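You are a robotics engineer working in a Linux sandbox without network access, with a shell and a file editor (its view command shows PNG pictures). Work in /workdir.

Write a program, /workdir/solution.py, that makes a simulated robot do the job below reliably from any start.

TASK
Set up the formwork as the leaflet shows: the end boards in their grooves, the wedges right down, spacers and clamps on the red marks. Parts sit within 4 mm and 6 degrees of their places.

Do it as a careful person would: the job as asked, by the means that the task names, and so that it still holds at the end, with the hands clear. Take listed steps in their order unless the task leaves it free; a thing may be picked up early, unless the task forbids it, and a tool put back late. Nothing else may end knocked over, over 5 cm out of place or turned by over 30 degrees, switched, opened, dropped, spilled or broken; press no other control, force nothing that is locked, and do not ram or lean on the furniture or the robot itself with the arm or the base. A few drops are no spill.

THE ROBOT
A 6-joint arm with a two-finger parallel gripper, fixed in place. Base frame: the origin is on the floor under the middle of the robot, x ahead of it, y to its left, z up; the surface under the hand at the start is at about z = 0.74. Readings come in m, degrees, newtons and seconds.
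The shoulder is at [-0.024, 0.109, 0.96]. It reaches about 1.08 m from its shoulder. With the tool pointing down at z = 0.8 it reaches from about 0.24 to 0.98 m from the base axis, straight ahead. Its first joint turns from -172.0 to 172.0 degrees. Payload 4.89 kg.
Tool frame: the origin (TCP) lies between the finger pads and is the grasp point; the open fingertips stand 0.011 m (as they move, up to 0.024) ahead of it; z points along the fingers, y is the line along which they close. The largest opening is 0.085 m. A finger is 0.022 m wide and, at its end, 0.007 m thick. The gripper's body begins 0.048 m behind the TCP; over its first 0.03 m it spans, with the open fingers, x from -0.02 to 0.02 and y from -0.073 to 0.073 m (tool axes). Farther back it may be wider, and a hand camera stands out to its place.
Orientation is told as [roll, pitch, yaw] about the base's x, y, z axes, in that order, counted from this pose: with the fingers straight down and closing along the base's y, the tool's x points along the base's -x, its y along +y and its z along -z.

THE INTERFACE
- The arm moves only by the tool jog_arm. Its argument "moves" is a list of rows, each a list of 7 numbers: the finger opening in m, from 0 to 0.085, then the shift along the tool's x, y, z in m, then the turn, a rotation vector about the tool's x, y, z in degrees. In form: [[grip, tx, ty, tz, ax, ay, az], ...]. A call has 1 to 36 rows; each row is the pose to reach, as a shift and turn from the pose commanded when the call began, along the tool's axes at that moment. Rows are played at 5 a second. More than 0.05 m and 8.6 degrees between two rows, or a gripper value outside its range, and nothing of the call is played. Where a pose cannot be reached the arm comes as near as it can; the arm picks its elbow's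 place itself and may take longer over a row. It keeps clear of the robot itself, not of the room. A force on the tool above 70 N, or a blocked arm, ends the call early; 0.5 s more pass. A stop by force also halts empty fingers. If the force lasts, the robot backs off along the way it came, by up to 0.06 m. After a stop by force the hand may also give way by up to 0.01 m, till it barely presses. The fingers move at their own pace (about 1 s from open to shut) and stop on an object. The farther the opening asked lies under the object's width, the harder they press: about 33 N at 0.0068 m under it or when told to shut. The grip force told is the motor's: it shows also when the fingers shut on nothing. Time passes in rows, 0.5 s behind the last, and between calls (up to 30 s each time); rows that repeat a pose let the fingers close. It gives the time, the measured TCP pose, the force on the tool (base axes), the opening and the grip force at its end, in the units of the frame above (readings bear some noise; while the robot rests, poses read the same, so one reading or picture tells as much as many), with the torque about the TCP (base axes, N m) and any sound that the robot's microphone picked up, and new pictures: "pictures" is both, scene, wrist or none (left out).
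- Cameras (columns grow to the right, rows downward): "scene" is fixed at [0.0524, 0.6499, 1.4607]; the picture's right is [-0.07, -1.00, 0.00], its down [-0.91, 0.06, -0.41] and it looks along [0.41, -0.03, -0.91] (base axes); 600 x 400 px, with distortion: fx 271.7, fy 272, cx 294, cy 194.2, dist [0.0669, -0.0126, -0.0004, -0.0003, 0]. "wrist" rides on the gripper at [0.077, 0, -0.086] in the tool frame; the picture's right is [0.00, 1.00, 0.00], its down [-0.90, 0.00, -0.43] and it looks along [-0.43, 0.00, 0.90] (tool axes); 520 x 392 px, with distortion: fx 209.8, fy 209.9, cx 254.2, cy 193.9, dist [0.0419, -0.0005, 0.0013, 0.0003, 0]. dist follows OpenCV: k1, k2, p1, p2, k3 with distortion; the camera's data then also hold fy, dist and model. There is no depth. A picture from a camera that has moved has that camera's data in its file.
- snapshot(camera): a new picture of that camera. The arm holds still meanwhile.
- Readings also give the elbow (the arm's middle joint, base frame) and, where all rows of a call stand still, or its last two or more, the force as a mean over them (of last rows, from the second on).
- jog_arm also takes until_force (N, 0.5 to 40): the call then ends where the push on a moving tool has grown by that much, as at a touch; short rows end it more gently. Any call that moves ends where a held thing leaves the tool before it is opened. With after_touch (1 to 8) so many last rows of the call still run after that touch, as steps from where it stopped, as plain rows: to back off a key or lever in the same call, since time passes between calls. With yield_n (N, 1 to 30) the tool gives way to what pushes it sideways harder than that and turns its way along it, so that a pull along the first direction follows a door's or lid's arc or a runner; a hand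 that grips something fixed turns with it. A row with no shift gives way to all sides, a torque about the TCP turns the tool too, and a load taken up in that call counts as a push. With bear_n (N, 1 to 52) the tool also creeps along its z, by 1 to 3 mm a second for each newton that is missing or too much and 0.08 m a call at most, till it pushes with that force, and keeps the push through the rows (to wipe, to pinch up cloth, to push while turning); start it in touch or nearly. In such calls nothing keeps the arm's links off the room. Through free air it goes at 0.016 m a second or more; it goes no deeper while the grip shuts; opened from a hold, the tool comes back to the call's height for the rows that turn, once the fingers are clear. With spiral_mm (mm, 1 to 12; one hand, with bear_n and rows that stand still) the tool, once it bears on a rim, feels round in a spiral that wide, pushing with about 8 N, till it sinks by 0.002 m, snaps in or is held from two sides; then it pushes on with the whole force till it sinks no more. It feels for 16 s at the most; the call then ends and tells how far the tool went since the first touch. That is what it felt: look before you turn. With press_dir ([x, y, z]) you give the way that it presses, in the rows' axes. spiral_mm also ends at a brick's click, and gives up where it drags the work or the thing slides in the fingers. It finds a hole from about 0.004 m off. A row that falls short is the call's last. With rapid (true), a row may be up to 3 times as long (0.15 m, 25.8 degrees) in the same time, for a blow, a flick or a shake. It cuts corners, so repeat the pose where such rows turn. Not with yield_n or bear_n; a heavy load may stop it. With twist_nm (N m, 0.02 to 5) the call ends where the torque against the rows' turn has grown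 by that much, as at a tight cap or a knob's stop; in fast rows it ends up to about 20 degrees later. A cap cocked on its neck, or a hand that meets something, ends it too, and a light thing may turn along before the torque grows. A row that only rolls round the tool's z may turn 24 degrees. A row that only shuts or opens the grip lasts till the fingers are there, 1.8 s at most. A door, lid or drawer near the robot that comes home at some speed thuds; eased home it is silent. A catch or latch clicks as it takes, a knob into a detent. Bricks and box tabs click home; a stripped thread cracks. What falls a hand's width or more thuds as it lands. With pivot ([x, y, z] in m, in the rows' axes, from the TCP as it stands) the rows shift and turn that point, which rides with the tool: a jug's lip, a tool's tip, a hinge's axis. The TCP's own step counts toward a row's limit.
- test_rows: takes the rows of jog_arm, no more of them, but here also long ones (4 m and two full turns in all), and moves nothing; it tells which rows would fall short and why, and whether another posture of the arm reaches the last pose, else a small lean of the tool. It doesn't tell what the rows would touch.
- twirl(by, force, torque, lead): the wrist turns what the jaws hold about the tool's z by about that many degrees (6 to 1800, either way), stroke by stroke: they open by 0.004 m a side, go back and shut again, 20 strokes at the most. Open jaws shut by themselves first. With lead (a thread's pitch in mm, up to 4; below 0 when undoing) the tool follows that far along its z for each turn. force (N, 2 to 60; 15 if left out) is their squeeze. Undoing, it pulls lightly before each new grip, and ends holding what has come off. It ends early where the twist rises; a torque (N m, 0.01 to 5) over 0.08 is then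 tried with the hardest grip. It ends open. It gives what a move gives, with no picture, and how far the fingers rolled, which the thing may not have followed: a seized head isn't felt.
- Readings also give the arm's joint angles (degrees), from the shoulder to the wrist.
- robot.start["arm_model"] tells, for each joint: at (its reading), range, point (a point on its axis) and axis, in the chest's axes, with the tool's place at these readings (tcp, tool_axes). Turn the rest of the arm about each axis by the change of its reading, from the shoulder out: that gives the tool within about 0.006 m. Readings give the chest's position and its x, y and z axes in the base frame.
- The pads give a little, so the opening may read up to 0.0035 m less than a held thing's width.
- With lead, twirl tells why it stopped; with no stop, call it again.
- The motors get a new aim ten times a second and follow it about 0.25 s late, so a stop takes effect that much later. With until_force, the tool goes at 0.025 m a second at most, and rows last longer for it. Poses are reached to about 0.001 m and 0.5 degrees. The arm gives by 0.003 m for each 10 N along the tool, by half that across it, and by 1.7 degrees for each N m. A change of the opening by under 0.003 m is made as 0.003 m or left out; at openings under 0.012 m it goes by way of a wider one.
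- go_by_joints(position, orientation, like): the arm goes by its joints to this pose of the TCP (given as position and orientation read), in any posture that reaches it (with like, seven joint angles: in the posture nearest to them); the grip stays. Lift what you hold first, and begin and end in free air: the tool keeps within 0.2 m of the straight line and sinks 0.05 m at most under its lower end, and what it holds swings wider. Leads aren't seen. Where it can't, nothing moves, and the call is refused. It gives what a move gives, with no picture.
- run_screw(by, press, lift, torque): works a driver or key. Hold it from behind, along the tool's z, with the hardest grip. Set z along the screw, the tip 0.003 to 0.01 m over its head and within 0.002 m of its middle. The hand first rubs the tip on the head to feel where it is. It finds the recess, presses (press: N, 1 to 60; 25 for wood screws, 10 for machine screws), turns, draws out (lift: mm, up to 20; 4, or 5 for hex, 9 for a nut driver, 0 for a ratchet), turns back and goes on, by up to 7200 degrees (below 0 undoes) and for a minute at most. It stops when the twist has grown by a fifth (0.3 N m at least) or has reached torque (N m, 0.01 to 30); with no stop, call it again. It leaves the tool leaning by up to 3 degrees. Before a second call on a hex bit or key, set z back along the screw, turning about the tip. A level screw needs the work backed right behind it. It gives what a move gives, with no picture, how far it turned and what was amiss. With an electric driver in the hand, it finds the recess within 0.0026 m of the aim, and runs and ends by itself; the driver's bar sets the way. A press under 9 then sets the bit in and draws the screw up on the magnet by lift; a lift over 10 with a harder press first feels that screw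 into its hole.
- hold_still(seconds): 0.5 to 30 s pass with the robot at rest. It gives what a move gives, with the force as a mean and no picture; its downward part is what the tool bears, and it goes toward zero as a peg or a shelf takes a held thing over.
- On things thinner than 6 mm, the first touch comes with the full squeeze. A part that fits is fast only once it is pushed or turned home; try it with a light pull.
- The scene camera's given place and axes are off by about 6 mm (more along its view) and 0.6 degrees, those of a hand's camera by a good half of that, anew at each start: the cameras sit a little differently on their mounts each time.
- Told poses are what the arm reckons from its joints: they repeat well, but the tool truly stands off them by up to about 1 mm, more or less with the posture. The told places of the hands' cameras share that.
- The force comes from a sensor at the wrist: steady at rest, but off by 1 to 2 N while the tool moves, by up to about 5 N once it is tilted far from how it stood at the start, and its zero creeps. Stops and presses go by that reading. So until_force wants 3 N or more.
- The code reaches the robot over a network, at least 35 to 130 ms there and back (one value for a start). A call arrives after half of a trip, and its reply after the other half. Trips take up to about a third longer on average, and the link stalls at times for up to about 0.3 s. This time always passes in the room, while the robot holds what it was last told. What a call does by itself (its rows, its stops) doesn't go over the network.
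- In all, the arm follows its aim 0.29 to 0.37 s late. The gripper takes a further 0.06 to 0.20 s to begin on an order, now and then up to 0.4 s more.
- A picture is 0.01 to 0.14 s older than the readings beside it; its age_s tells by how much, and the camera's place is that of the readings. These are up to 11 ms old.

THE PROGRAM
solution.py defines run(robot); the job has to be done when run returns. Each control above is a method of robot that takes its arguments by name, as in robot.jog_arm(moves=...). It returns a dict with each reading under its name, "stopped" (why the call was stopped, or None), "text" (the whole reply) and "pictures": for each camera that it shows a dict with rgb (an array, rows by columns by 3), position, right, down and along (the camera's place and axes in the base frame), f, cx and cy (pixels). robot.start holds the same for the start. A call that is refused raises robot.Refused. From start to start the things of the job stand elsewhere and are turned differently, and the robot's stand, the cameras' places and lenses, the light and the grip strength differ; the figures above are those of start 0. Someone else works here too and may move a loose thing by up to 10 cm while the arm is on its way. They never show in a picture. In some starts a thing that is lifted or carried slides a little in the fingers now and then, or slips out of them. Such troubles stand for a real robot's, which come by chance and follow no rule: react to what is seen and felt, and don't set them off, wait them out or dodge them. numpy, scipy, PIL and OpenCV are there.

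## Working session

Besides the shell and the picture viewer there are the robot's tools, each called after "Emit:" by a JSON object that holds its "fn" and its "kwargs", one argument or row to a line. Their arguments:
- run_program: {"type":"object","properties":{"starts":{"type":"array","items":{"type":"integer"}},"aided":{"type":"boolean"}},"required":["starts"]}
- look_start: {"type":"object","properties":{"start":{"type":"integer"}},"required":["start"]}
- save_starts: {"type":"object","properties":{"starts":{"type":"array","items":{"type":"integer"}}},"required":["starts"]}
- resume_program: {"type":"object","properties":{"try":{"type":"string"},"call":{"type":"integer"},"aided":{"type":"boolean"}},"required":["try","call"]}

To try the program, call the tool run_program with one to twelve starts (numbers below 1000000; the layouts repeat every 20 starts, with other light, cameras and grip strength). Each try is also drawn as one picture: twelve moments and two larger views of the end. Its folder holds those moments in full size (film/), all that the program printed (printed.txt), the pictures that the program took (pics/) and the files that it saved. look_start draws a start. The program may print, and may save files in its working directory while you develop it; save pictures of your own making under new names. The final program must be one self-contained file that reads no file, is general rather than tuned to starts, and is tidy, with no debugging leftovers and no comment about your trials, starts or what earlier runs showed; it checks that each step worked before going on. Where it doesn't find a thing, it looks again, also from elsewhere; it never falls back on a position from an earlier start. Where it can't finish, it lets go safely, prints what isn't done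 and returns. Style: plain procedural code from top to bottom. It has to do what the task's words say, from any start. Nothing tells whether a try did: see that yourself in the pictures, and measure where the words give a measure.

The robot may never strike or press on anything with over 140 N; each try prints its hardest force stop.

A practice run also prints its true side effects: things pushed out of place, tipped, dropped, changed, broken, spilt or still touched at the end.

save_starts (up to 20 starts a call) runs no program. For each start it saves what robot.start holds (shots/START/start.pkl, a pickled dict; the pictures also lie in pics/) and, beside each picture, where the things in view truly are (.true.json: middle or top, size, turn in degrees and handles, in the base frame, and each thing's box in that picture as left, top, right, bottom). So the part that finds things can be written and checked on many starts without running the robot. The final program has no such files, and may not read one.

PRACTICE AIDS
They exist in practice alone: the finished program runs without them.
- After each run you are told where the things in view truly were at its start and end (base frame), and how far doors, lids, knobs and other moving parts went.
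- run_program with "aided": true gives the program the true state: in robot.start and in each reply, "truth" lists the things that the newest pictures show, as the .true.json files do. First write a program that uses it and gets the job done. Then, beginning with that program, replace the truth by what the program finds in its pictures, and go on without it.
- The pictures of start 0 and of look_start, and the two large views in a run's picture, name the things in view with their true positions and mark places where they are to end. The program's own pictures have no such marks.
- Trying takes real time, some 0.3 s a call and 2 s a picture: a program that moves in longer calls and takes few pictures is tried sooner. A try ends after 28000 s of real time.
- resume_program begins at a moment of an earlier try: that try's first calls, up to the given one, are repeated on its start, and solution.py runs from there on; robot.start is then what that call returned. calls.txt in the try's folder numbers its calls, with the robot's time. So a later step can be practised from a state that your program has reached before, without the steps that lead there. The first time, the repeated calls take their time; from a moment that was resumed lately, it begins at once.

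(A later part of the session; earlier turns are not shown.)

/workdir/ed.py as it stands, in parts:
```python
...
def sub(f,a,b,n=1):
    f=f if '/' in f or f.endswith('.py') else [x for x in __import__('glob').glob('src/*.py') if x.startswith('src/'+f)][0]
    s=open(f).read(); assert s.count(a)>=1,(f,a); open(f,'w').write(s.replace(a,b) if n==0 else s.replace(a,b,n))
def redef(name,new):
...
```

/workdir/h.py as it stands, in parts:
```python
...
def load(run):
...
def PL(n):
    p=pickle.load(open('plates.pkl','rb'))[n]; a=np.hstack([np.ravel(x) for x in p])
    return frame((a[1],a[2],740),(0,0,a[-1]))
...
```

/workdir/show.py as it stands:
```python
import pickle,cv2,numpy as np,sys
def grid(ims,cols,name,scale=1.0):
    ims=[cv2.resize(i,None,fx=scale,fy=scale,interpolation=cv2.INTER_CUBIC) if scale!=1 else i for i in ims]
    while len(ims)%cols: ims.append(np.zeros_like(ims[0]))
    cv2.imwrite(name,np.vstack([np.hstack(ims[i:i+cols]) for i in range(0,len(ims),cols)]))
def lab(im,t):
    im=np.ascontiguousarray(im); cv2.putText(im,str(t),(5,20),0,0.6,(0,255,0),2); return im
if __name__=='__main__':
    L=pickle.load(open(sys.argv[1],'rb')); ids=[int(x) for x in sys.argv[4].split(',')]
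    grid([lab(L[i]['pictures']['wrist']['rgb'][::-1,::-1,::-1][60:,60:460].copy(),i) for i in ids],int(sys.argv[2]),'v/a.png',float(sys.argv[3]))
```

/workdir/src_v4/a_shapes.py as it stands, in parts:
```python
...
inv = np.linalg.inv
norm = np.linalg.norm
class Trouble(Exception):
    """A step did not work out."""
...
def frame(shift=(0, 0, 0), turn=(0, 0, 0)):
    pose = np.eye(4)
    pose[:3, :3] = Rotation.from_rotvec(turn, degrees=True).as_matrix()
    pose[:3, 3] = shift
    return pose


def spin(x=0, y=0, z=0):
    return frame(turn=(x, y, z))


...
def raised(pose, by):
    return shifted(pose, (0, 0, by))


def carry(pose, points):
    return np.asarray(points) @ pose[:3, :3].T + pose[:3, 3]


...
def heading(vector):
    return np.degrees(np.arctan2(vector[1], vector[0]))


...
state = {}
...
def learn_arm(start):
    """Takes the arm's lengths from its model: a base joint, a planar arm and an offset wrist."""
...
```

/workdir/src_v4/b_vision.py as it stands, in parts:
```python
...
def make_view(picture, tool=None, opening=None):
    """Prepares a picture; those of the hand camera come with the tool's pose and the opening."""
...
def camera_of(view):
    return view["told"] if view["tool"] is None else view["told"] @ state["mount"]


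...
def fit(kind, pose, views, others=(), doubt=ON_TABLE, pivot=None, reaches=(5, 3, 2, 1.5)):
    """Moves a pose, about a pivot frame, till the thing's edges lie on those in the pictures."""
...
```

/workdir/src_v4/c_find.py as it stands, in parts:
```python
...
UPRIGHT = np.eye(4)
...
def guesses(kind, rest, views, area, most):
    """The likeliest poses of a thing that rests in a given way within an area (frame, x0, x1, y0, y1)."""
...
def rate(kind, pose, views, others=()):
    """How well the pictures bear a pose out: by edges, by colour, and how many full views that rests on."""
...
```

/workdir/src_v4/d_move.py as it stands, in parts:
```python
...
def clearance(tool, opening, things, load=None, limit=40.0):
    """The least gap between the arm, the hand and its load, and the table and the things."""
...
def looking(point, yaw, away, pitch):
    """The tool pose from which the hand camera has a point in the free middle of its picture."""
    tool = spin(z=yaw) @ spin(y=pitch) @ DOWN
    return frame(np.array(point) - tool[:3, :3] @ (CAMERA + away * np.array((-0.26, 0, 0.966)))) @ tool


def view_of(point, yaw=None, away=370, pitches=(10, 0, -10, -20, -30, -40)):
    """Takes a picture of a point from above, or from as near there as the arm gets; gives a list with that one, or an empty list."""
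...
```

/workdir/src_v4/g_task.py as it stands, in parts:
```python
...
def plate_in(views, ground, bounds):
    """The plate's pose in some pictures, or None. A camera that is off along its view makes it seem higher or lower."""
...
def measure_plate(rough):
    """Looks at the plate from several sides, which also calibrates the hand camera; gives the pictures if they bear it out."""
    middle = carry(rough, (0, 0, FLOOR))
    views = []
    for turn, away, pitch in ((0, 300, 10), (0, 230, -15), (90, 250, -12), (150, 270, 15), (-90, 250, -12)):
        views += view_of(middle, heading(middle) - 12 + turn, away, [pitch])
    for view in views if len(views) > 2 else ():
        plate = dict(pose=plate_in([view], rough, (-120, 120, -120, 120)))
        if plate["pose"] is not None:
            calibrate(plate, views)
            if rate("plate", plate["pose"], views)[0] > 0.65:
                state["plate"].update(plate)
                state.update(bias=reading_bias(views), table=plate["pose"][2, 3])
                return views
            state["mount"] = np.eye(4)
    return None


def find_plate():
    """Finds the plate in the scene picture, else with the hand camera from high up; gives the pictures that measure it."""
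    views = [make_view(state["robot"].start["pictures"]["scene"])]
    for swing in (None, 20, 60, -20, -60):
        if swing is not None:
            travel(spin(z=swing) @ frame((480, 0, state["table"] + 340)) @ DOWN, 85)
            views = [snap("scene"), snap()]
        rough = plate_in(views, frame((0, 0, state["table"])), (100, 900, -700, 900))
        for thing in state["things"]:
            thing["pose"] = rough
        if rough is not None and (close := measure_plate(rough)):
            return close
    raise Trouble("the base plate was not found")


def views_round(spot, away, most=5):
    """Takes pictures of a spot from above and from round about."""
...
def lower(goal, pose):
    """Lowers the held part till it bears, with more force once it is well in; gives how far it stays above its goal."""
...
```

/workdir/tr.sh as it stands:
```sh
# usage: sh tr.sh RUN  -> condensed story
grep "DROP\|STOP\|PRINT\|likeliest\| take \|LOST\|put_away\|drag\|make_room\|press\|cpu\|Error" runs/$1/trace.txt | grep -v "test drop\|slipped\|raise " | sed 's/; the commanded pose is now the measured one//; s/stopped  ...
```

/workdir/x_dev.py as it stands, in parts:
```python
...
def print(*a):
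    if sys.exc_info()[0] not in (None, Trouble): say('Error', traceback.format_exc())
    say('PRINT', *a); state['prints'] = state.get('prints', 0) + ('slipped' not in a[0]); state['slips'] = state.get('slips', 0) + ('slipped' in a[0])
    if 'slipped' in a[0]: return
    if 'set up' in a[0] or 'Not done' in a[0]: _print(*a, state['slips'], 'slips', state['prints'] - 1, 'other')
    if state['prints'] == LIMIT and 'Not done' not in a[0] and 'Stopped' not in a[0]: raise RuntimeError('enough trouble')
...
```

Emit:
{"fn": "run_program", "kwargs": {
  "starts": [307,318,324,332,78,79],
  "aided": true
}}

```text
start 307: the program ran to its end; ended at 61 s after 12 calls; force stops 0; side effects: none; picture: runs/021_start307/film.png
truly, at the start (base frame, m): side board middle [0.274, 0.717, 0.775], turned -133.0 degrees; end board middle [0.664, 0.388, 0.775], turned 36.0 degrees; oak wedge middle [0.682, 0.629, 0.782], turned 30.0 degrees; bar spacer middle [0.439, 0.296, 0.753], turned 79.0 degrees; reinforcing bar middle [0.14, 0.858, 0.757], turned -29.0 degrees; duct pipe middle [0.563, 0.311, 0.775], turned 160.0 degrees; form clamp middle [0.875, 0.365, 0.761], turned -63.0 degrees; side board middle [0.405, 0.774, 0.775], turned 43.0 degrees; end board middle [0.754, 0.422, 0.775], turned 36.0 degrees; oak wedge middle [0.834, 0.447, 0.788], turned -43.0 degrees; bar spacer middle [0.7, 0.278, 0.753], turned -139.0 degrees; reinforcing bar middle [0.176, 0.838, 0.757], turned -29.0 degrees; duct pipe middle [0.914, 0.487, 0.775], turned -22.0 degrees; form clamp middle [0.669, 0.16, 0.761], turned -37.0 degrees
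truly, at the end (base frame, m): form clamp middle [0.669, 0.16, 0.761], turned -37.0 degrees
Not done: side board, side board, end board, end board, wedge, wedge, spacer, spacer, bar, bar, pipe, pipe, clamp, clamp 0 slips 1 other

start 318: the program ran to its end; ended at 810 s after 350 calls; force stops 0; side effects: none; picture: runs/021_start318/film.png
truly, at the start (base frame, m): side board middle [0.699, 0.375, 0.775], turned -175.0 degrees; end board middle [0.614, -0.086, 0.775], turned 9.0 degrees; oak wedge middle [0.772, 0.113, 0.782], turned -24.0 degrees; bar spacer middle [0.435, 0.045, 0.753], turned 63.0 degrees; reinforcing bar middle [0.581, 0.563, 0.757], turned -76.0 degrees; duct pipe middle [0.451, -0.057, 0.775], turned 60.0 degrees; form clamp middle [0.62, -0.225, 0.761], turned -93.0 degrees; side board middle [0.625, 0.434, 0.775], turned -3.0 degrees; end board middle [0.693, -0.108, 0.775], turned -29.0 degrees; oak wedge middle [0.87, -0.15, 0.782], turned 123.0 degrees; bar spacer middle [0.557, -0.091, 0.753], turned -103.0 degrees; reinforcing bar middle [0.591, 0.523, 0.757], turned -76.0 degrees; duct pipe middle [0.619, -0.416, 0.775], turned 21.0 degrees; form clamp middle [0.501, -0.317, 0.761], turned 61.0 degrees; bar rack middle [0.586, 0.543, 0.75], turned -76.0 degrees
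truly, at the end (base frame, m): side board middle [0.683, 0.159, 0.796], turned -90.0 degrees; end board middle [0.62, 0.035, 0.796], turned 90.0 degrees; oak wedge middle [0.539, 0.198, 0.804], turned -90.0 degrees; bar spacer middle [0.62, 0.073, 0.774], turned 0.0 degrees; reinforcing bar middle [0.595, 0.16, 0.783], turned 0.0 degrees; duct pipe middle [0.62, 0.195, 0.796], turned 77.0 degrees; form clamp middle [0.62, 0.245, 0.824], turned -90.0 degrees; side board middle [0.557, 0.16, 0.796], turned 90.0 degrees; end board middle [0.619, 0.285, 0.796], turned -90.0 degrees; oak wedge middle [0.539, 0.121, 0.804], turned 90.0 degrees; bar spacer middle [0.619, 0.245, 0.774], turned 0.0 degrees; reinforcing bar middle [0.644, 0.16, 0.783], turned 0.0 degrees; duct pipe middle [0.62, 0.125, 0.796], turned 65.0 degrees; form clamp middle [0.62, 0.075, 0.824], turned 90.0 degrees; leaflet middle [0.936, 0.103, 0.873], turned -93.0 degrees; bar rack middle [0.586, 0.543, 0.75], turned -76.0 degrees
The formwork is set up. 0 slips 1 other

start 324: the program ran to its end; ended at 712 s after 314 calls; force stops 0; side effects: none; picture: runs/021_start324/film.png
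truly, at the start (base frame, m): side board middle [0.686, 0.375, 0.775], turned 176.0 degrees; end board middle [0.648, -0.134, 0.775], turned 7.0 degrees; oak wedge middle [0.861, -0.168, 0.782], turned -66.0 degrees; bar spacer middle [0.434, -0.141, 0.753], turned -139.0 degrees; reinforcing bar middle [0.555, 0.609, 0.757], turned -87.0 degrees; duct pipe middle [0.64, -0.353, 0.775], turned -173.0 degrees; form clamp middle [0.673, -0.249, 0.761], turned -91.0 degrees; side board middle [0.664, 0.46, 0.775], turned 5.0 degrees; end board middle [0.735, -0.123, 0.775], turned -9.0 degrees; oak wedge middle [0.799, -0.15, 0.788], turned -89.0 degrees; bar spacer middle [0.593, -0.077, 0.753], turned 103.0 degrees; reinforcing bar middle [0.557, 0.568, 0.757], turned -87.0 degrees; duct pipe middle [0.861, -0.229, 0.775], turned 173.0 degrees; form clamp middle [0.595, -0.298, 0.761], turned -88.0 degrees; wedge stand middle [0.798, -0.116, 0.758], turned -89.0 degrees
truly, at the end (base frame, m): side board middle [0.683, 0.16, 0.796], turned -90.0 degrees; end board middle [0.62, 0.035, 0.796], turned 90.0 degrees; oak wedge middle [0.539, 0.198, 0.804], turned -90.0 degrees; bar spacer middle [0.619, 0.246, 0.774], turned 180.0 degrees; reinforcing bar middle [0.595, 0.16, 0.783], turned 0.0 degrees; duct pipe middle [0.62, 0.196, 0.796], turned -125.0 degrees; form clamp middle [0.62, 0.245, 0.824], turned -90.0 degrees; side board middle [0.557, 0.161, 0.796], turned 90.0 degrees; end board middle [0.619, 0.286, 0.796], turned 90.0 degrees; oak wedge middle [0.539, 0.122, 0.804], turned -90.0 degrees; bar spacer middle [0.62, 0.074, 0.774], turned -180.0 degrees; reinforcing bar middle [0.644, 0.16, 0.783], turned 0.0 degrees; duct pipe middle [0.62, 0.125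, 0.796], turned -157.0 degrees; form clamp middle [0.62, 0.075, 0.824], turned -90.0 degrees; leaflet middle [0.96, 0.158, 0.873], turned -87.0 degrees; wedge stand middle [0.798, -0.116, 0.758], turned -89.0 degrees
The formwork is set up. 0 slips 0 other

start 332: the program ran to its end; ended at 1027 s after 405 calls; force stops 0; side effects: none; picture: runs/021_start332/film.png
truly, at the start (base frame, m): side board middle [0.358, 0.676, 0.775], turned -130.0 degrees; end board middle [0.706, 0.364, 0.775], turned 33.0 degrees; oak wedge middle [0.797, 0.509, 0.782], turned -26.0 degrees; bar spacer middle [0.558, 0.283, 0.753], turned 171.0 degrees; reinforcing bar middle [0.226, 0.867, 0.757], turned -38.0 degrees; duct pipe middle [0.969, 0.367, 0.775], turned -169.0 degrees; form clamp middle [0.852, 0.248, 0.761], turned 121.0 degrees; side board middle [0.319, 0.74, 0.775], turned 50.0 degrees; end board middle [0.76, 0.37, 0.775], turned 46.0 degrees; oak wedge middle [0.838, 0.388, 0.788], turned -43.0 degrees; bar spacer middle [0.695, 0.271, 0.753], turned -48.0 degrees; reinforcing bar middle [0.258, 0.842, 0.757], turned -38.0 degrees; duct pipe middle [1.014, 0.277, 0.775], turned -154.0 degrees; form clamp middle [0.711, 0.093, 0.761], turned 151.0 degrees
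truly, at the end (base frame, m): side board middle [0.458, 0.472, 0.796], turned 135.0 degrees; end board middle [0.413, 0.604, 0.796], turned 135.0 degrees; oak wedge middle [0.418, 0.486, 0.804], turned 135.0 degrees; bar spacer middle [0.441, 0.577, 0.774], turned -135.0 degrees; reinforcing bar middle [0.484, 0.498, 0.783], turned -135.0 degrees; duct pipe middle [0.527, 0.492, 0.796], turned -156.0 degrees; form clamp middle [0.562, 0.456, 0.824], turned 135.0 degrees; side board middle [0.546, 0.56, 0.796], turned -45.0 degrees; end board middle [0.591, 0.428, 0.796], turned 135.0 degrees; oak wedge middle [0.472, 0.433, 0.804], turned -45.0 degrees; bar spacer middle [0.562, 0.455, 0.774], turned 45.0 degrees; reinforcing bar middle [0.519, 0.533, 0.783], turned -135.0 degrees; duct pipe middle [0.478, 0.541, 0.796], turned -121.0 degrees; form clamp middle [0.442, 0.576, 0.824], turned 135.0 degrees; leaflet middle [0.673, 0.788, 0.873], turned -49.0 degrees; wedge stand middle [0.814, 0.411, 0.758], turned -43.0 degrees
The formwork is set up. 1 slips 0 other

start 78: the program ran to its end; ended at 842 s after 375 calls; force stops 0; side effects: none; picture: runs/021_start78/film.png
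truly, at the start (base frame, m): side board middle [0.699, 0.375, 0.775], turned -175.0 degrees; end board middle [0.614, -0.085, 0.775], turned 9.0 degrees; oak wedge middle [0.772, 0.113, 0.782], turned -24.0 degrees; bar spacer middle [0.435, 0.045, 0.753], turned 63.0 degrees; reinforcing bar middle [0.581, 0.563, 0.757], turned -76.0 degrees; duct pipe middle [0.451, -0.056, 0.775], turned 60.0 degrees; form clamp middle [0.62, -0.225, 0.761], turned -93.0 degrees; side board middle [0.625, 0.435, 0.775], turned -3.0 degrees; end board middle [0.693, -0.108, 0.775], turned -29.0 degrees; oak wedge middle [0.87, -0.15, 0.782], turned 123.0 degrees; bar spacer middle [0.557, -0.091, 0.753], turned -103.0 degrees; reinforcing bar middle [0.591, 0.523, 0.757], turned -76.0 degrees; duct pipe middle [0.619, -0.416, 0.775], turned 21.0 degrees; form clamp middle [0.502, -0.317, 0.761], turned 61.0 degrees
truly, at the end (base frame, m): side board middle [0.683, 0.16, 0.796], turned -90.0 degrees; end board middle [0.619, 0.035, 0.796], turned 90.0 degrees; oak wedge middle [0.539, 0.198, 0.804], turned -90.0 degrees; bar spacer middle [0.62, 0.072, 0.774], turned 0.0 degrees; reinforcing bar middle [0.595, 0.16, 0.783], turned 0.0 degrees; duct pipe middle [0.619, 0.195, 0.796], turned 84.0 degrees; form clamp middle [0.621, 0.245, 0.824], turned -90.0 degrees; side board middle [0.557, 0.16, 0.796], turned 90.0 degrees; end board middle [0.62, 0.285, 0.796], turned -90.0 degrees; oak wedge middle [0.539, 0.122, 0.804], turned 90.0 degrees; bar spacer middle [0.619, 0.246, 0.774], turned 0.0 degrees; reinforcing bar middle [0.644, 0.16, 0.783], turned 0.0 degrees; duct pipe middle [0.619, 0.125, 0.796], turned 66.0 degrees; form clamp middle [0.62, 0.075, 0.824],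 turned 90.0 degrees; leaflet middle [0.936, 0.103, 0.873], turned -93.0 degrees; bar rack middle [0.586, 0.543, 0.75], turned -76.0 degrees
The formwork is set up. 0 slips 1 other

start 79: the program ran to its end; ended at 705 s after 309 calls; force stops 0; side effects: none; picture: runs/021_start79/film.png
truly, at the start (base frame, m): side board middle [0.631, 0.316, 0.775], turned 180.0 degrees; end board middle [0.633, -0.14, 0.775], turned 7.0 degrees; oak wedge middle [0.754, -0.119, 0.788], turned -83.0 degrees; bar spacer middle [0.43, -0.112, 0.753], turned -37.0 degrees; reinforcing bar middle [0.638, 0.513, 0.757], turned -77.0 degrees; duct pipe middle [0.63, -0.394, 0.775], turned 152.0 degrees; form clamp middle [0.589, -0.302, 0.761], turned -71.0 degrees; side board middle [0.574, 0.393, 0.775], turned 3.0 degrees; end board middle [0.683, -0.192, 0.775], turned 14.0 degrees; oak wedge middle [0.74, -0.319, 0.782], turned 11.0 degrees; bar spacer middle [0.55, -0.156, 0.753], turned -103.0 degrees; reinforcing bar middle [0.647, 0.473, 0.757], turned -77.0 degrees; duct pipe middle [0.858, -0.157, 0.775], turned 25.0 degrees; form clamp middle [0.501, -0.4, 0.761], turned 111.0 degrees
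truly, at the end (base frame, m): side board middle [0.682, 0.11, 0.796], turned -90.0 degrees; end board middle [0.619, 0.234, 0.796], turned 90.0 degrees; oak wedge middle [0.539, 0.072, 0.804], turned -90.0 degrees; bar spacer middle [0.62, 0.023, 0.774], turned 0.0 degrees; reinforcing bar middle [0.595, 0.11, 0.783], turned -180.0 degrees; duct pipe middle [0.62, 0.075, 0.796], turned -164.0 degrees; form clamp middle [0.62, 0.025, 0.824], turned -90.0 degrees; side board middle [0.557, 0.11, 0.796], turned 90.0 degrees; end board middle [0.62, -0.015, 0.796], turned 90.0 degrees; oak wedge middle [0.539, 0.148, 0.804], turned 90.0 degrees; bar spacer middle [0.62, 0.196, 0.774], turned 0.0 degrees; reinforcing bar middle [0.644, 0.109, 0.783], turned -180.0 degrees; duct pipe middle [0.62, 0.145, 0.796], turned 41.0 degrees; form clamp middle [0.619, 0.195, 0.824], turned 90.0 degrees; leaflet middle [0.935, 0.149, 0.873], turned -100.0 degrees; wedge stand middle [0.758, -0.152, 0.758], turned -83.0 degrees
The formwork is set up. 0 slips 0 other
```

```bash
cd /workdir && cat runs/021_start307/trace.txt | head -30; for s in 318 78; do echo == $s; sh tr.sh 021_start$s; done; ls runs/021_start307 runs/021_start307/pics; cat runs/021_start307/calls.txt
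```

```text
[60 c12 p8] PRINT Stopped: the base plate was not found
[60 c12 p8] PRINT Not done: side board, side board, end board, end board, wedge, wedge, spacer, spacer, bar, bar, pipe, pipe, clamp, clamp
[60 c12 p8] cpu 54 wall jog/snap [30.  9.]
== 318
[384 p49] PRINT spacer: the fingers did not close on the part
[412 p54] likeliest 5 0.68 spacer [27 -189 13] up[0.0, -0.0, 1]
[451 p59] likeliest 5 0.73 spacer [27 -189 13] up[0.0, -0.0, 1]
[810 p101] PRINT The formwork is set up.
[810 p101] cpu 154 wall jog/snap [690. 112.]
== 78
[294 p38] PRINT end board: the part does not go in
[295 p38] put_away
[334 p43] likeliest 5 0.78 end [-290 -269 34] up[-0.0, -0.0, 1]
[371 p48] likeliest 5 0.83 end [-290 -269 35. ] up[-0.0, -0.0, 1]
[842 p106] PRINT The formwork is set up.
[842 p106] cpu 135 wall jog/snap [725. 122.]
runs/021_start307:
calls.txt
film
film.png
log.pkl
pics
printed.txt
solution.py
trace.txt

runs/021_start307/pics:
000_scene.json
000_scene.png
000_wrist.json
000_wrist.png
003_scene.json
003_scene.png
004_wrist.json
004_wrist.png
007_scene.json
007_scene.png
008_wrist.json
008_wrist.png
011_scene.json
011_scene.png
012_wrist.json
012_wrist.png
015_scene.json
015_scene.png
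016_wrist.json
016_wrist.png
1 13.4 s jog_arm
2 13.5 s snapshot
3 13.7 s snapshot
4 26.1 s jog_arm
5 26.2 s snapshot
6 26.4 s snapshot
7 45.2 s jog_arm
8 45.4 s snapshot
9 45.5 s snapshot
10 60.5 s jog_arm
11 60.6 s snapshot
12 60.8 s snapshot
```

View /workdir/runs/021_start307/film.png

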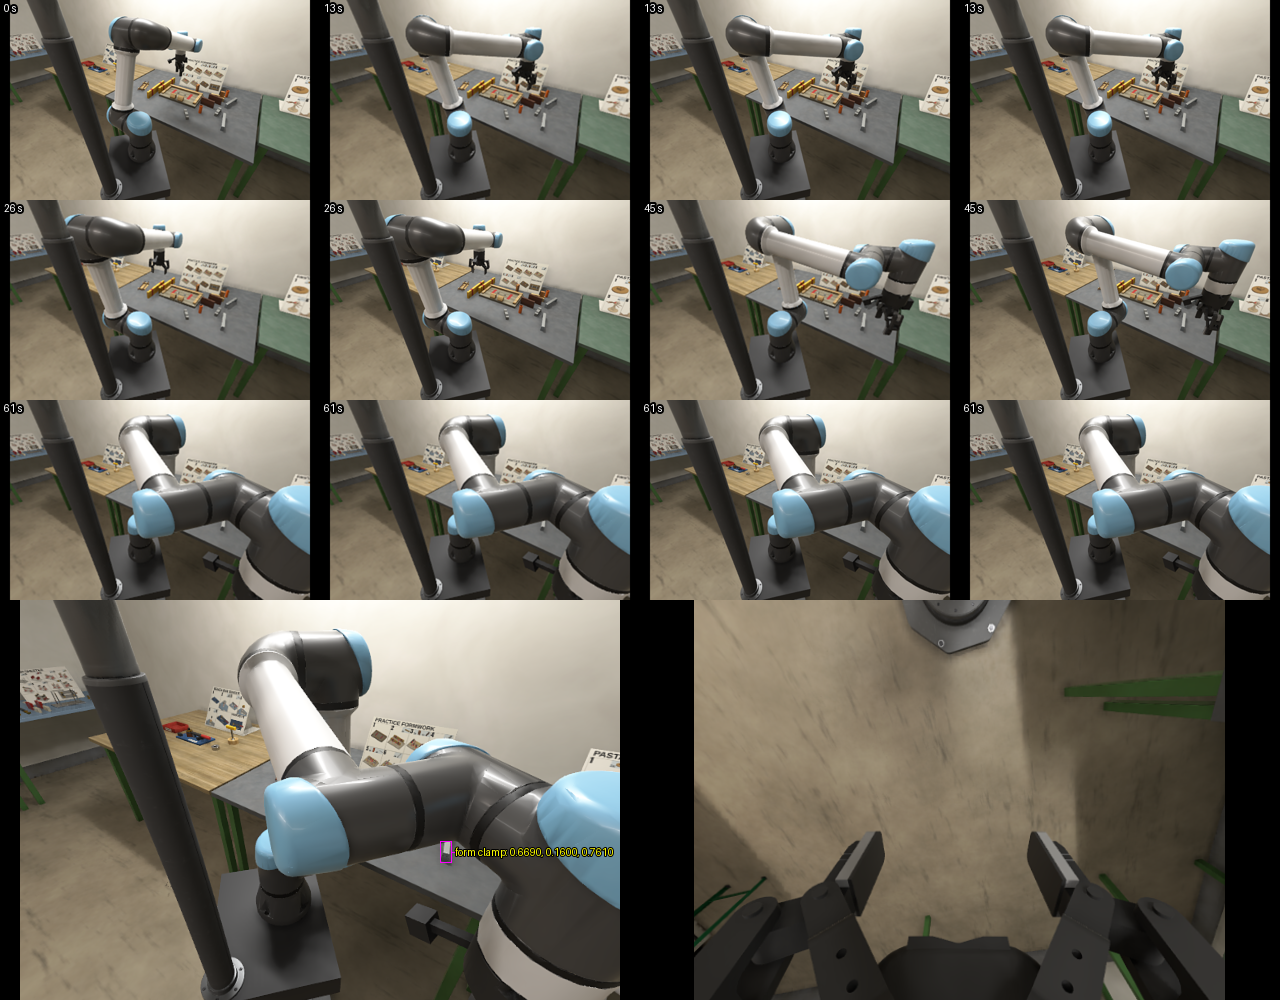

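```bash
cd /workdir && python -c "
import cv2, numpy as np
d='runs/021_start307/pics/'
a=[cv2.imread(d+n+'.png') for n in ('000_scene','007_scene')]
b=[cv2.copyMakeBorder(cv2.imread(d+n+'.png'),4,4,40,40,0) for n in ('004_wrist','008_wrist')]
cv2.imwrite('v/a.png',np.vstack([np.hstack(a),np.hstack(b)]))
"; cat t40.py
```

```text
exec(open('h.py').read())
out=[]
for n in map(int,sys.argv[1:]):
    S=pickle.load(open(f'shots/{n}/start.pkl','rb')); state.update(mount=np.eye(4),table=740.,things=[]); t0=time.time()
    p=plate_in([make_view(S['pictures']['scene'])],frame((0,0,740)),(100,900,-700,900))
    out.append(f"{n}:"+('None' if p is None else '%.0f/%.0f'%(norm((inv(PL(n%20))@p)[:2,3]),turn_of(inv(PL(n%20))@p)[2])))
print(*out,f'{time.time()-t0:.0f}s')
```

View /workdir/v/a.png

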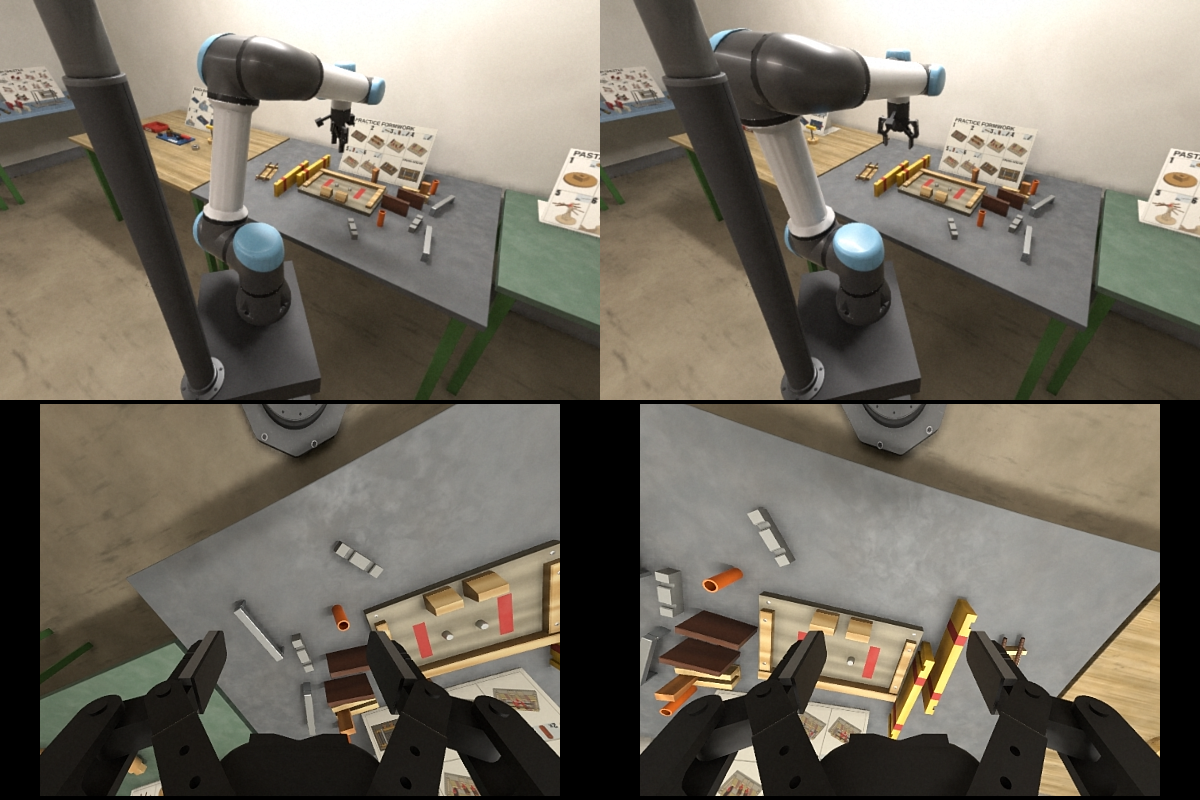

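```bash
cd /workdir && cat h.py && cat > t41.py <<'E'
exec(open('h.py').read())
L=pickle.load(open('runs/021_start307/log.pkl','rb'))['log']
state.update(mount=np.eye(4),table=740.,things=[])
S=pickle.load(open('shots/307/start.pkl','rb'))
views=[make_view(S['pictures']['scene'])]+[make_view(e['pic']) if e['camera']=='scene' else make_view(e['pic'],e['tool'],e['opening']) for e in L[:4]]
P=PL(7)
for v in views:
    ray=P[:3,3]-camera_of(v)[:3,3]
    print('view',v['tool'] is None,'down',-ray[2]/norm(ray),'dist',norm(ray))
    f=fit('plate',P,[v],doubt=(20,20,8,.5,.5,5),reaches=(4,3,2,1.5)); print(' from truth',(inv(P)@f)[:3,3],rate('plate',f,[v]))
    for rise in (0,-10,10):
        print(' guesses',[ (inv(P)@g)[:2,3].round() for g in guesses('plate',UPRIGHT,[v],(frame((0,0,740+rise)),100,900,-700,900),3)])
    p=plate_in([v],frame((0,0,740)),(100,900,-700,900)); print(' alone',None if p is None else (inv(P)@p)[:3,3])
E
python t41.py
```

```text
import pickle,json,time,glob,sys
for f in sorted(glob.glob('src/[a-z]_*.py')): exec(compile(open(f).read(),f,'exec'))
from show import grid,lab
np.set_printoptions(precision=2,suppress=True,linewidth=160)
NAMES={'side board':('side',180),'end board':('end',90),'oak wedge':('wedge',0),'bar spacer':('spacer',0),'reinforcing bar':('bar',90),'duct pipe':('pipe',0),'form clamp':('clamp',90),'wedge stand':('stand',0),'bar rack':('rack',90),'leaflet':('leaflet',0)}
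def tpose(t):
    k,dy=NAMES[t['name']]; c=np.array(t['centre'])*1000
    if k=='bar': return k,frame(c,(0,0,t['yaw']+dy))
    return k,frame((c[0],c[1],t['foot_top_z'][0]*1000),(0,0,t['yaw']+dy))
def truth_things(lists):
    out=[]
    for L in lists:
        for t in L or []:
            if t['name'] not in NAMES: continue
            k,T=tpose(t)
            if not any(o['kind']==k and norm(o['pose'][:2,3]-T[:2,3])<5 for o in out): out.append(dict(kind=k,pose=T,tilt=t['tilt'] if k!='bar' else 0,raw=t))
    return out
def load(run):
    D=pickle.load(open(run+'/log.pkl','rb'))
    n=int(run.split('start')[1])%20
    state.update(mount=np.eye(4),balls={},table=740.,things=[],grip=85.)
    S=pickle.load(open(f'shots/{n}/start.pkl','rb')); learn_arm(S)
    V=[make_view(d['pic'],d['tool'],d['opening']) for d in D['log']]
    plate=dict(kind='plate',pose=D['plate']); calibrate(plate,V[:5])
    state['plate']=plate; state['table']=plate['pose'][2,3]
    return V,plate,truth_things([d['truth'] for d in D['log']])
def draw(view,things,col=(0,255,0),scale=2,im=None,occl=True):
    if im is None: im=cv2.resize(view['image'].astype(np.uint8)[...,::-1],None,fx=scale,fy=scale,interpolation=cv2.INTER_CUBIC)
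    for t in things:
        if t['pose'] is None: continue
        _,px,_=edges_in(view,t['kind'],t['pose'],[o for o in things if o is not t and o['pose'] is not None] if occl else [])
        for p in (px+0.5)*scale-0.5: cv2.circle(im,tuple(int(round(x)) for x in p),0 if scale<3 else 1,col,-1)
    return im
RUNS=['runs/005_start15']+sorted(glob.glob('runs/006_*'))
def PL(n):
    p=pickle.load(open('plates.pkl','rb'))[n]; a=np.hstack([np.ravel(x) for x in p])
    return frame((a[1],a[2],740),(0,0,a[-1]))
def getlog(run):
    global D; D=pickle.load(open(run+'/log.pkl','rb')); S=pickle.load(open(f"shots/{int(run.split('start')[1])%20}/start.pkl",'rb')); learn_arm(S); return D['log']
def at(L,i):
    e=L[i]
    state['mount']=e['mount']
    if 'bias' not in e:
        b=reading_bias([make_view(x['pic'],x['tool'],x['opening']) for x in L[:5]]); print('bias',b)
        for x in L: x['tool']=shifted(x['tool'],b); x['bias']=b
    state['bias']=e['bias']; state.update(mount=e['mount'],table=e['table'],things=[dict(dict(faint=False),**t) for t in e['things']],tool=e['tool'],aim=e['tool'],opening=e['opening'],held=e['held'] and dict(e['held']),grip=e.get('grip',85))
    state['plate']=state['things'][0] if state['things'] else None
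    return make_view(e['pic'],e['tool'],e['opening']) if e['camera']=='wrist' else make_view(e['pic'])
def tile(L,i,scale=2,crop=None,over=True,heldpose=None):
    v=at(L,i); im=cv2.resize(L[i]['pic']['rgb'][...,::-1],None,fx=scale,fy=scale,interpolation=cv2.INTER_CUBIC); h=state['held']
    if over:
        im=draw(v,[t for t in obstacles() if t['kind']!='wall'],scale=scale,im=im)
        if h: im=draw(v,[dict(kind=h['thing']['kind'],pose=state['tool']@(h['pose'] if heldpose is None else heldpose))],(255,255,0),scale,im)
    im=im[::-1,::-1]
    if crop: im=im[int(crop[2]*scale):int(crop[3]*scale),int(crop[0]*scale):int(crop[1]*scale)]
    return lab(im.copy(),i)
view True down 0.5252470164570081 dist 1375.1624994886968
 from truth [  0.83 -12.56   2.33] (np.float64(0.44365663864097477), np.float64(0.017241379310344827), np.float64(1.1359590565198043))
 guesses []
 guesses []
 guesses []
 alone None
view True down 0.5252470164570081 dist 1375.1624994886968
 from truth [  0.98 -13.02   2.72] (np.float64(0.44324585815495554), np.float64(0.017241379310344827), np.float64(1.1359590565198043))
 guesses []
 guesses []
 guesses []
 alone None
view False down 0.676216148047695 dist 630.2718461108666
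 from truth [-5.    5.44 -6.  ] (np.float64(0.44711103841236327), np.float64(0.061855670103092786), np.float64(0.8044058744993324))
 guesses [array([10.,  1.]), array([180.,   2.]), array([-158.,   -1.])]
 guesses [array([ 4., 10.]), array([177.,  11.]), array([-166.,    9.])]
 guesses [array([13., -7.]), array([182.,  -6.]), array([-150.,   -6.])]
 alone [7.39 5.5  0.  ]
view True down 0.5252470164570081 dist 1375.1624994886968
 from truth [  1.15 -13.54   3.03] (np.float64(0.4429898270050291), np.float64(0.017241379310344827), np.float64(1.1359590565198043))
 guesses []
 guesses []
 guesses []
 alone None
view False down 0.7475709719391018 dist 569.5780280172331
 from truth [ 6.59  4.71 -6.57] (np.float64(0.8492874358918855), np.float64(0.0), np.float64(0.8967512238540276))
 guesses [array([7., 1.]), array([-163.,   -2.]), array([-188.,   23.])]
 guesses [array([-164.,    8.]), array([6., 6.]), array([-139.,   -4.])]
 guesses [array([ 9., -8.]), array([-161.,  -15.]), array([-185.,    9.])]
 alone [6.58 4.68 0.  ]
```

```bash
cd /workdir && cat ed.py && cat > /tmp/e.py <<'E'
from ed import *
redef('plate_in','''def plate_in(view, ground, bounds):
    """The plate's pose in a picture, or None. A camera that is off along its view makes it seem higher or lower."""
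    poses = [fit("plate", guess @ spin(z=turn), [view], doubt=(20, 20, 8, 0.5, 0.5, 5), reaches=(4, 3, 2, 1.5))
             for rise in (0, -10, 10) for guess in guesses("plate", UPRIGHT, [view], (raised(ground, rise), *bounds), 3) for turn in (0, 180)]
    pose = max(poses, key=lambda each: rate("plate", each, [view])[0], default=None)
    if pose is None or rate("plate", pose, [view])[0] < 0.58:
        return None
    return frame((*pose[:2, 3], state["table"]), (0, 0, heading(pose[:3, 0])))
''')
sub('g','plate_in([view], rough,','plate_in(view, rough,')
redef('find_plate','''def find_plate():
    """Finds the plate in the scene picture, else with the hand camera from high up; gives the pictures that measure it."""
    views = [make_view(state["robot"].start["pictures"]["scene"])]
    for bearing in (None, 30, 10, 55, -15, 80, -40):
        if bearing is not None:
            views = view_of(carry(spin(z=bearing), (640, 0, state["table"])), away=460)
        for view in views:
            rough = plate_in(view, frame((0, 0, state["table"])), (100, 900, -700, 900))
            for thing in state["things"]:
                thing["pose"] = rough
            if rough is not None and (close := measure_plate(rough)):
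                return close
            for thing in state["things"]:
                thing["pose"] = None
    raise Trouble("the base plate was not found")
''')
E
python /tmp/e.py 2>&1 || PYTHONPATH=. python /tmp/e.py; grep -n "plate_in" src/*.py; python - <<'E'
exec(open('h.py').read())
S=pickle.load(open('shots/307/start.pkl','rb')); learn_arm(S); state.update(table=740.,things=[])
for n in range(20): P=PL(n); print(n,P[:2,3].round(),round(heading(P[:3,3])),round(norm(P[:2,3])),end=' | ')
print()
for b in (30,10,55,-15,80,-40):
    p=carry(spin(z=b),(640,0,740))
    for pitch in (10,0,-10):
        t=looking(p,b,460,pitch); print(b,pitch,t[:3,3].round(),round(norm(t[:2,3])),clearance(t,85,[]),end=' | ')
    print()
E
grep -n "fill ('end'" -A22 runs/021_start78/trace.txt | cut -c1-170 | sed -n 1,60p
```

```text
import re
def sub(f,a,b,n=1):
    f=f if '/' in f or f.endswith('.py') else [x for x in __import__('glob').glob('src/*.py') if x.startswith('src/'+f)][0]
    s=open(f).read(); assert s.count(a)>=1,(f,a); open(f,'w').write(s.replace(a,b) if n==0 else s.replace(a,b,n))
def redef(name,new):
    import glob
    for f in glob.glob('src/*.py'):
        s=open(f).read(); m=re.search(r'^def '+name+r'\(.*?(?=^\S|\Z)',s,re.S|re.M)
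        m=re.search(r'^def '+name+r'\([^\n]*\n(?:(?:[ \t][^\n]*)?\n)*',s,re.M)
        if m:
            open(f,'w').write(s[:m.start()]+(new.strip('\n')+'\n\n\n' if new.strip() else '')+s[m.end():]); return
    raise Exception(name)
src/g_task.py:13:def plate_in(view, ground, bounds):
src/g_task.py:30:        plate = dict(pose=plate_in(view, rough, (-120, 120, -120, 120)))
src/g_task.py:48:            rough = plate_in(view, frame((0, 0, state["table"])), (100, 900, -700, 900))
0 [436. 585.] 53 730 | 1 [619. -84.] -8 625 | 2 [432. 583.] 53 726 | 3 [511. 514.] 45 725 | 4 [611. 157.] 14 631 | 5 [460. 480.] 46 665 | 6 [540. 479.] 42 722 | 7 [494. 588.] 50 768 | 8 [497. 520.] 46 719 | 9 [433. 654.] 56 784 | 10 [621. 110.] 10 631 | 11 [620.   3.] 0 620 | 12 [507. 515.] 45 723 | 13 [610.  59.] 6 613 | 14 [463. 483.] 46 669 | 15 [616.  65.] 6 619 | 16 [625. 109.] 10 634 | 17 [431. 519.] 50 675 | 18 [626. 167.] 15 648 | 19 [616. 118.] 11 627 | 
30 10 [ 572.  330. 1100.] 660 40.0 | 30 0 [ 517.  299. 1098.] 597 40.0 | 30 -10 [ 464.  268. 1086.] 536 40.0 | 
10 10 [ 650.  115. 1100.] 660 40.0 | 10 0 [ 588.  104. 1098.] 597 40.0 | 10 -10 [ 528.   93. 1086.] 536 40.0 | 
55 10 [ 379.  541. 1100.] 660 40.0 | 55 0 [ 343.  489. 1098.] 597 40.0 | 55 -10 [ 307.  439. 1086.] 536 40.0 | 
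-15 10 [ 638. -171. 1100.] 660 40.0 | -15 0 [ 577. -155. 1098.] 597 40.0 | -15 -10 [ 518. -139. 1086.] 536 40.0 | 
80 10 [ 115.  650. 1100.] 660 40.0 | 80 0 [ 104.  588. 1098.] 597 40.0 | 80 -10 [  93.  528. 1086.] 536 40.0 | 
-40 10 [ 506. -424. 1100.] 660 40.0 | -40 0 [ 458. -384. 1098.] 597 40.0 | -40 -10 [ 410. -344. 1086.] 536 40.0 | 
18:[191 c71 p26] === fill ('end', 1)
19-[191 c71 p26] take end [244.8  -5.8  34.8] up[-0.0, -0.0, 1.0] cost 0.3 grasp [-0.   0.  72.5] slant 0 14.8 30.8
20-[207 c78 p27]   taken 14.8 41.7 [-0.5  0.3 -1.2]
21-[214 c82 p29]   lined [ 0.6 -0.3  0.1] goal ('end', 1) slant 0
22-[216 c83 p29]   steer 1 [0.1 0.1 0.1][ 0.2 -0.4  0.1]
23-[224 c84 p29]   lower -0.0 [ 0.8 -0.9 -0. ][-0.3 -0.2  0.1] [-0.6  0.4  0.6]
24-[232 c90 p31]   inspect end ('end', 1) [-1.3  0.1  0.1][-0.   0.1  0. ]
25:[232 c90 p31] === fill ('end', -1)
26-[232 c90 p31] take end [268.3  73.1  34.7] up[-0.0, -0.0, 1.0] cost 0.5 grasp [-0.   0.  72.5] slant 0 14.8 30.8
27-[247 c97 p32]   taken 15.100000000000001 42.3 [-0.7  0.  -1. ]
28-[254 c101 p34]   lined [-0.3 -0.   0. ] goal ('end', -1) slant 0
29-[259 c104 p34]   steer 3 [ 0.1 -0.6 -0.2][-0.   0.  -0.2]
30-[261 c105 p34]   lower 66.4 [ 0.2 -0.1 66.4][ 0.1 -0.1 -0.1] [-0.6  0.  -0.5]
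31-[264 c108 p35]   lined [-0.2  0.  -0. ] goal ('end', -1) slant 0
32-[268 c111 p35]   steer 3 [-0.9 -0.4 -0.6][-0.1  0.2  0.2]
33-[271 c112 p35]   lower 65.7 [-0.5  0.  65.7][-0.1  0.2  0.2] [-0.9  0.2 -0.7]
34-[273 c115 p36]   lined [-0.1  0.1  0. ] goal ('end', -1) slant 1
35-[275 c116 p36]   steer 1 [ 0.2  0.3 -0. ][ 0.2 -0.1 -0.3]
36-[277 c117 p36]   lower 65.8 [ 0.5 -0.2 65.8][ 0.1 -0.  -0.2] [-1.5 -0.2 -0.2]
37-[280 c120 p37]   lined [ 0.   0.  -0.1] goal ('end', -1) slant 1
38-[284 c122 p37]   steer 2 [0.1 0.5 0.1][ 0.2 -0.   0.3]
39-[286 c123 p37]   lower 65.8 [ 0.3 -0.8 65.8][ 0.1 -0.2  0.1] [-1.2  0.  -0.5]
40-[288 c126 p38]   lined [-0.1 -0.  -0. ] goal ('end', -1) slant 1
41-[290 c127 p38]   steer 1 [-0.   0.2  0.4][-0.4  0.   0.1]
42-[292 c128 p38]   lower 66.9 [-0.1  0.4 66.9][-0.1 -0.1  0.1] [-0.9 -0.3 -0.3]
43-[294 c129 p38] PRINT end board: the part does not go in
44-[295 c130 p38] put_away
45-[308 c134 p38] hunt [-290.4 -269.8] ['end']
46-[334 c144 p43]   likeliest 5 0.78 end [-290.7 -269.7   34.9] up[-0.0, -0.0, 1.0]
47-[371 c154 p48]   likeliest 5 0.83 end [-290.5 -269.6   35. ] up[-0.0, -0.0, 1.0]
48:[388 c158 p50] === fill ('end', -1)
49-[388 c158 p50] take end [-290.5 -269.6   35. ] up[-0.0, -0.0, 1.0] cost 0.1 grasp [-0.   0.  72.5] slant 0 14.8 30.8
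50-[403 c165 p51]   taken 15.100000000000001 42.6 [-1.   0.  -0.9]
51-[410 c169 p53]   lined [-0.1 -0.  -0. ] goal ('end', -1) slant 0
52-[412 c170 p53]   steer 1 [-0.  -0.4  0.1][-0.1 -0.3 -0.1]
53-[420 c171 p53]   lower -0.5 [ 0.4  0.2 -0.5][ 0.2  0.  -0.1] [-1.6  0.   1. ]
54-[428 c177 p55]   inspect end ('end', -1) [-0.8 -0.1 -0.1][-0.   0.1 -0.1]
55-[428 c177 p55] === fill ('wedge', 1)
56-[428 c177 p55] take wedge [310.1 250.9  42.9] up[-0.0, 0.0, 1.0] cost 4.8 grasp [ 0.  -5.3 86.2] slant 7 35 51
57-[444 c184 p56]   taken 34.7 41.7 [-1.1 -0.5 -0.7]
58-[451 c188 p58]   lined [ 0.7 -0.1 -0. ] goal ('wedge', 1) slant 4
59-[456 c191 p58]   steer 3 [ 0.   0.  -0.3][ 0.2  0.1 -0.1]
60-[461 c192 p58]   lower -0.4 [-0.1  0.6 -0.4][0.3 0.1 0. ] [ 0.  -0.1  1.6]
61-[469 c198 p60]   inspect side ('side', -1) [ 0.4 -0.5  0. ][-0.   0.   0.1]
62-[469 c198 p60]   inspect wedge ('wedge', 1) [-0.2 -0.2  0. ][-0.  -0.  -0.4]
63-[469 c198 p60] === fill ('wedge', -1)
64-[469 c198 p60] take wedge [ 47.  151.6  42.7] up[0.0, -0.0, 1.0] cost 2.5 grasp [-0.  -7.  86.3] slant 0 35 51
65-[485 c205 p61]   taken 34.7 41.7 [-0.8 -0.1 -0.6]
66-[492 c209 p63]   lined [ 0.1 -0.3 -0. ] goal ('wedge', -1) slant 3
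67-[494 c210 p63]   steer 1 [ 0.3 -0.1 -0.2][-0.   0.  -0.1]
68-[499 c211 p63]   lower 0.1 [-0.1  0.5  0.2][ 0.2  0.  -0.1] [-0.4  0.5  0.8]
69-[507 c217 p65]   inspect wedge ('wedge', -1) [-0.1 -0.2  0. ][-0.  -0.  -0.1]
70-[507 c217 p65] === fill ('spacer', 1)
```

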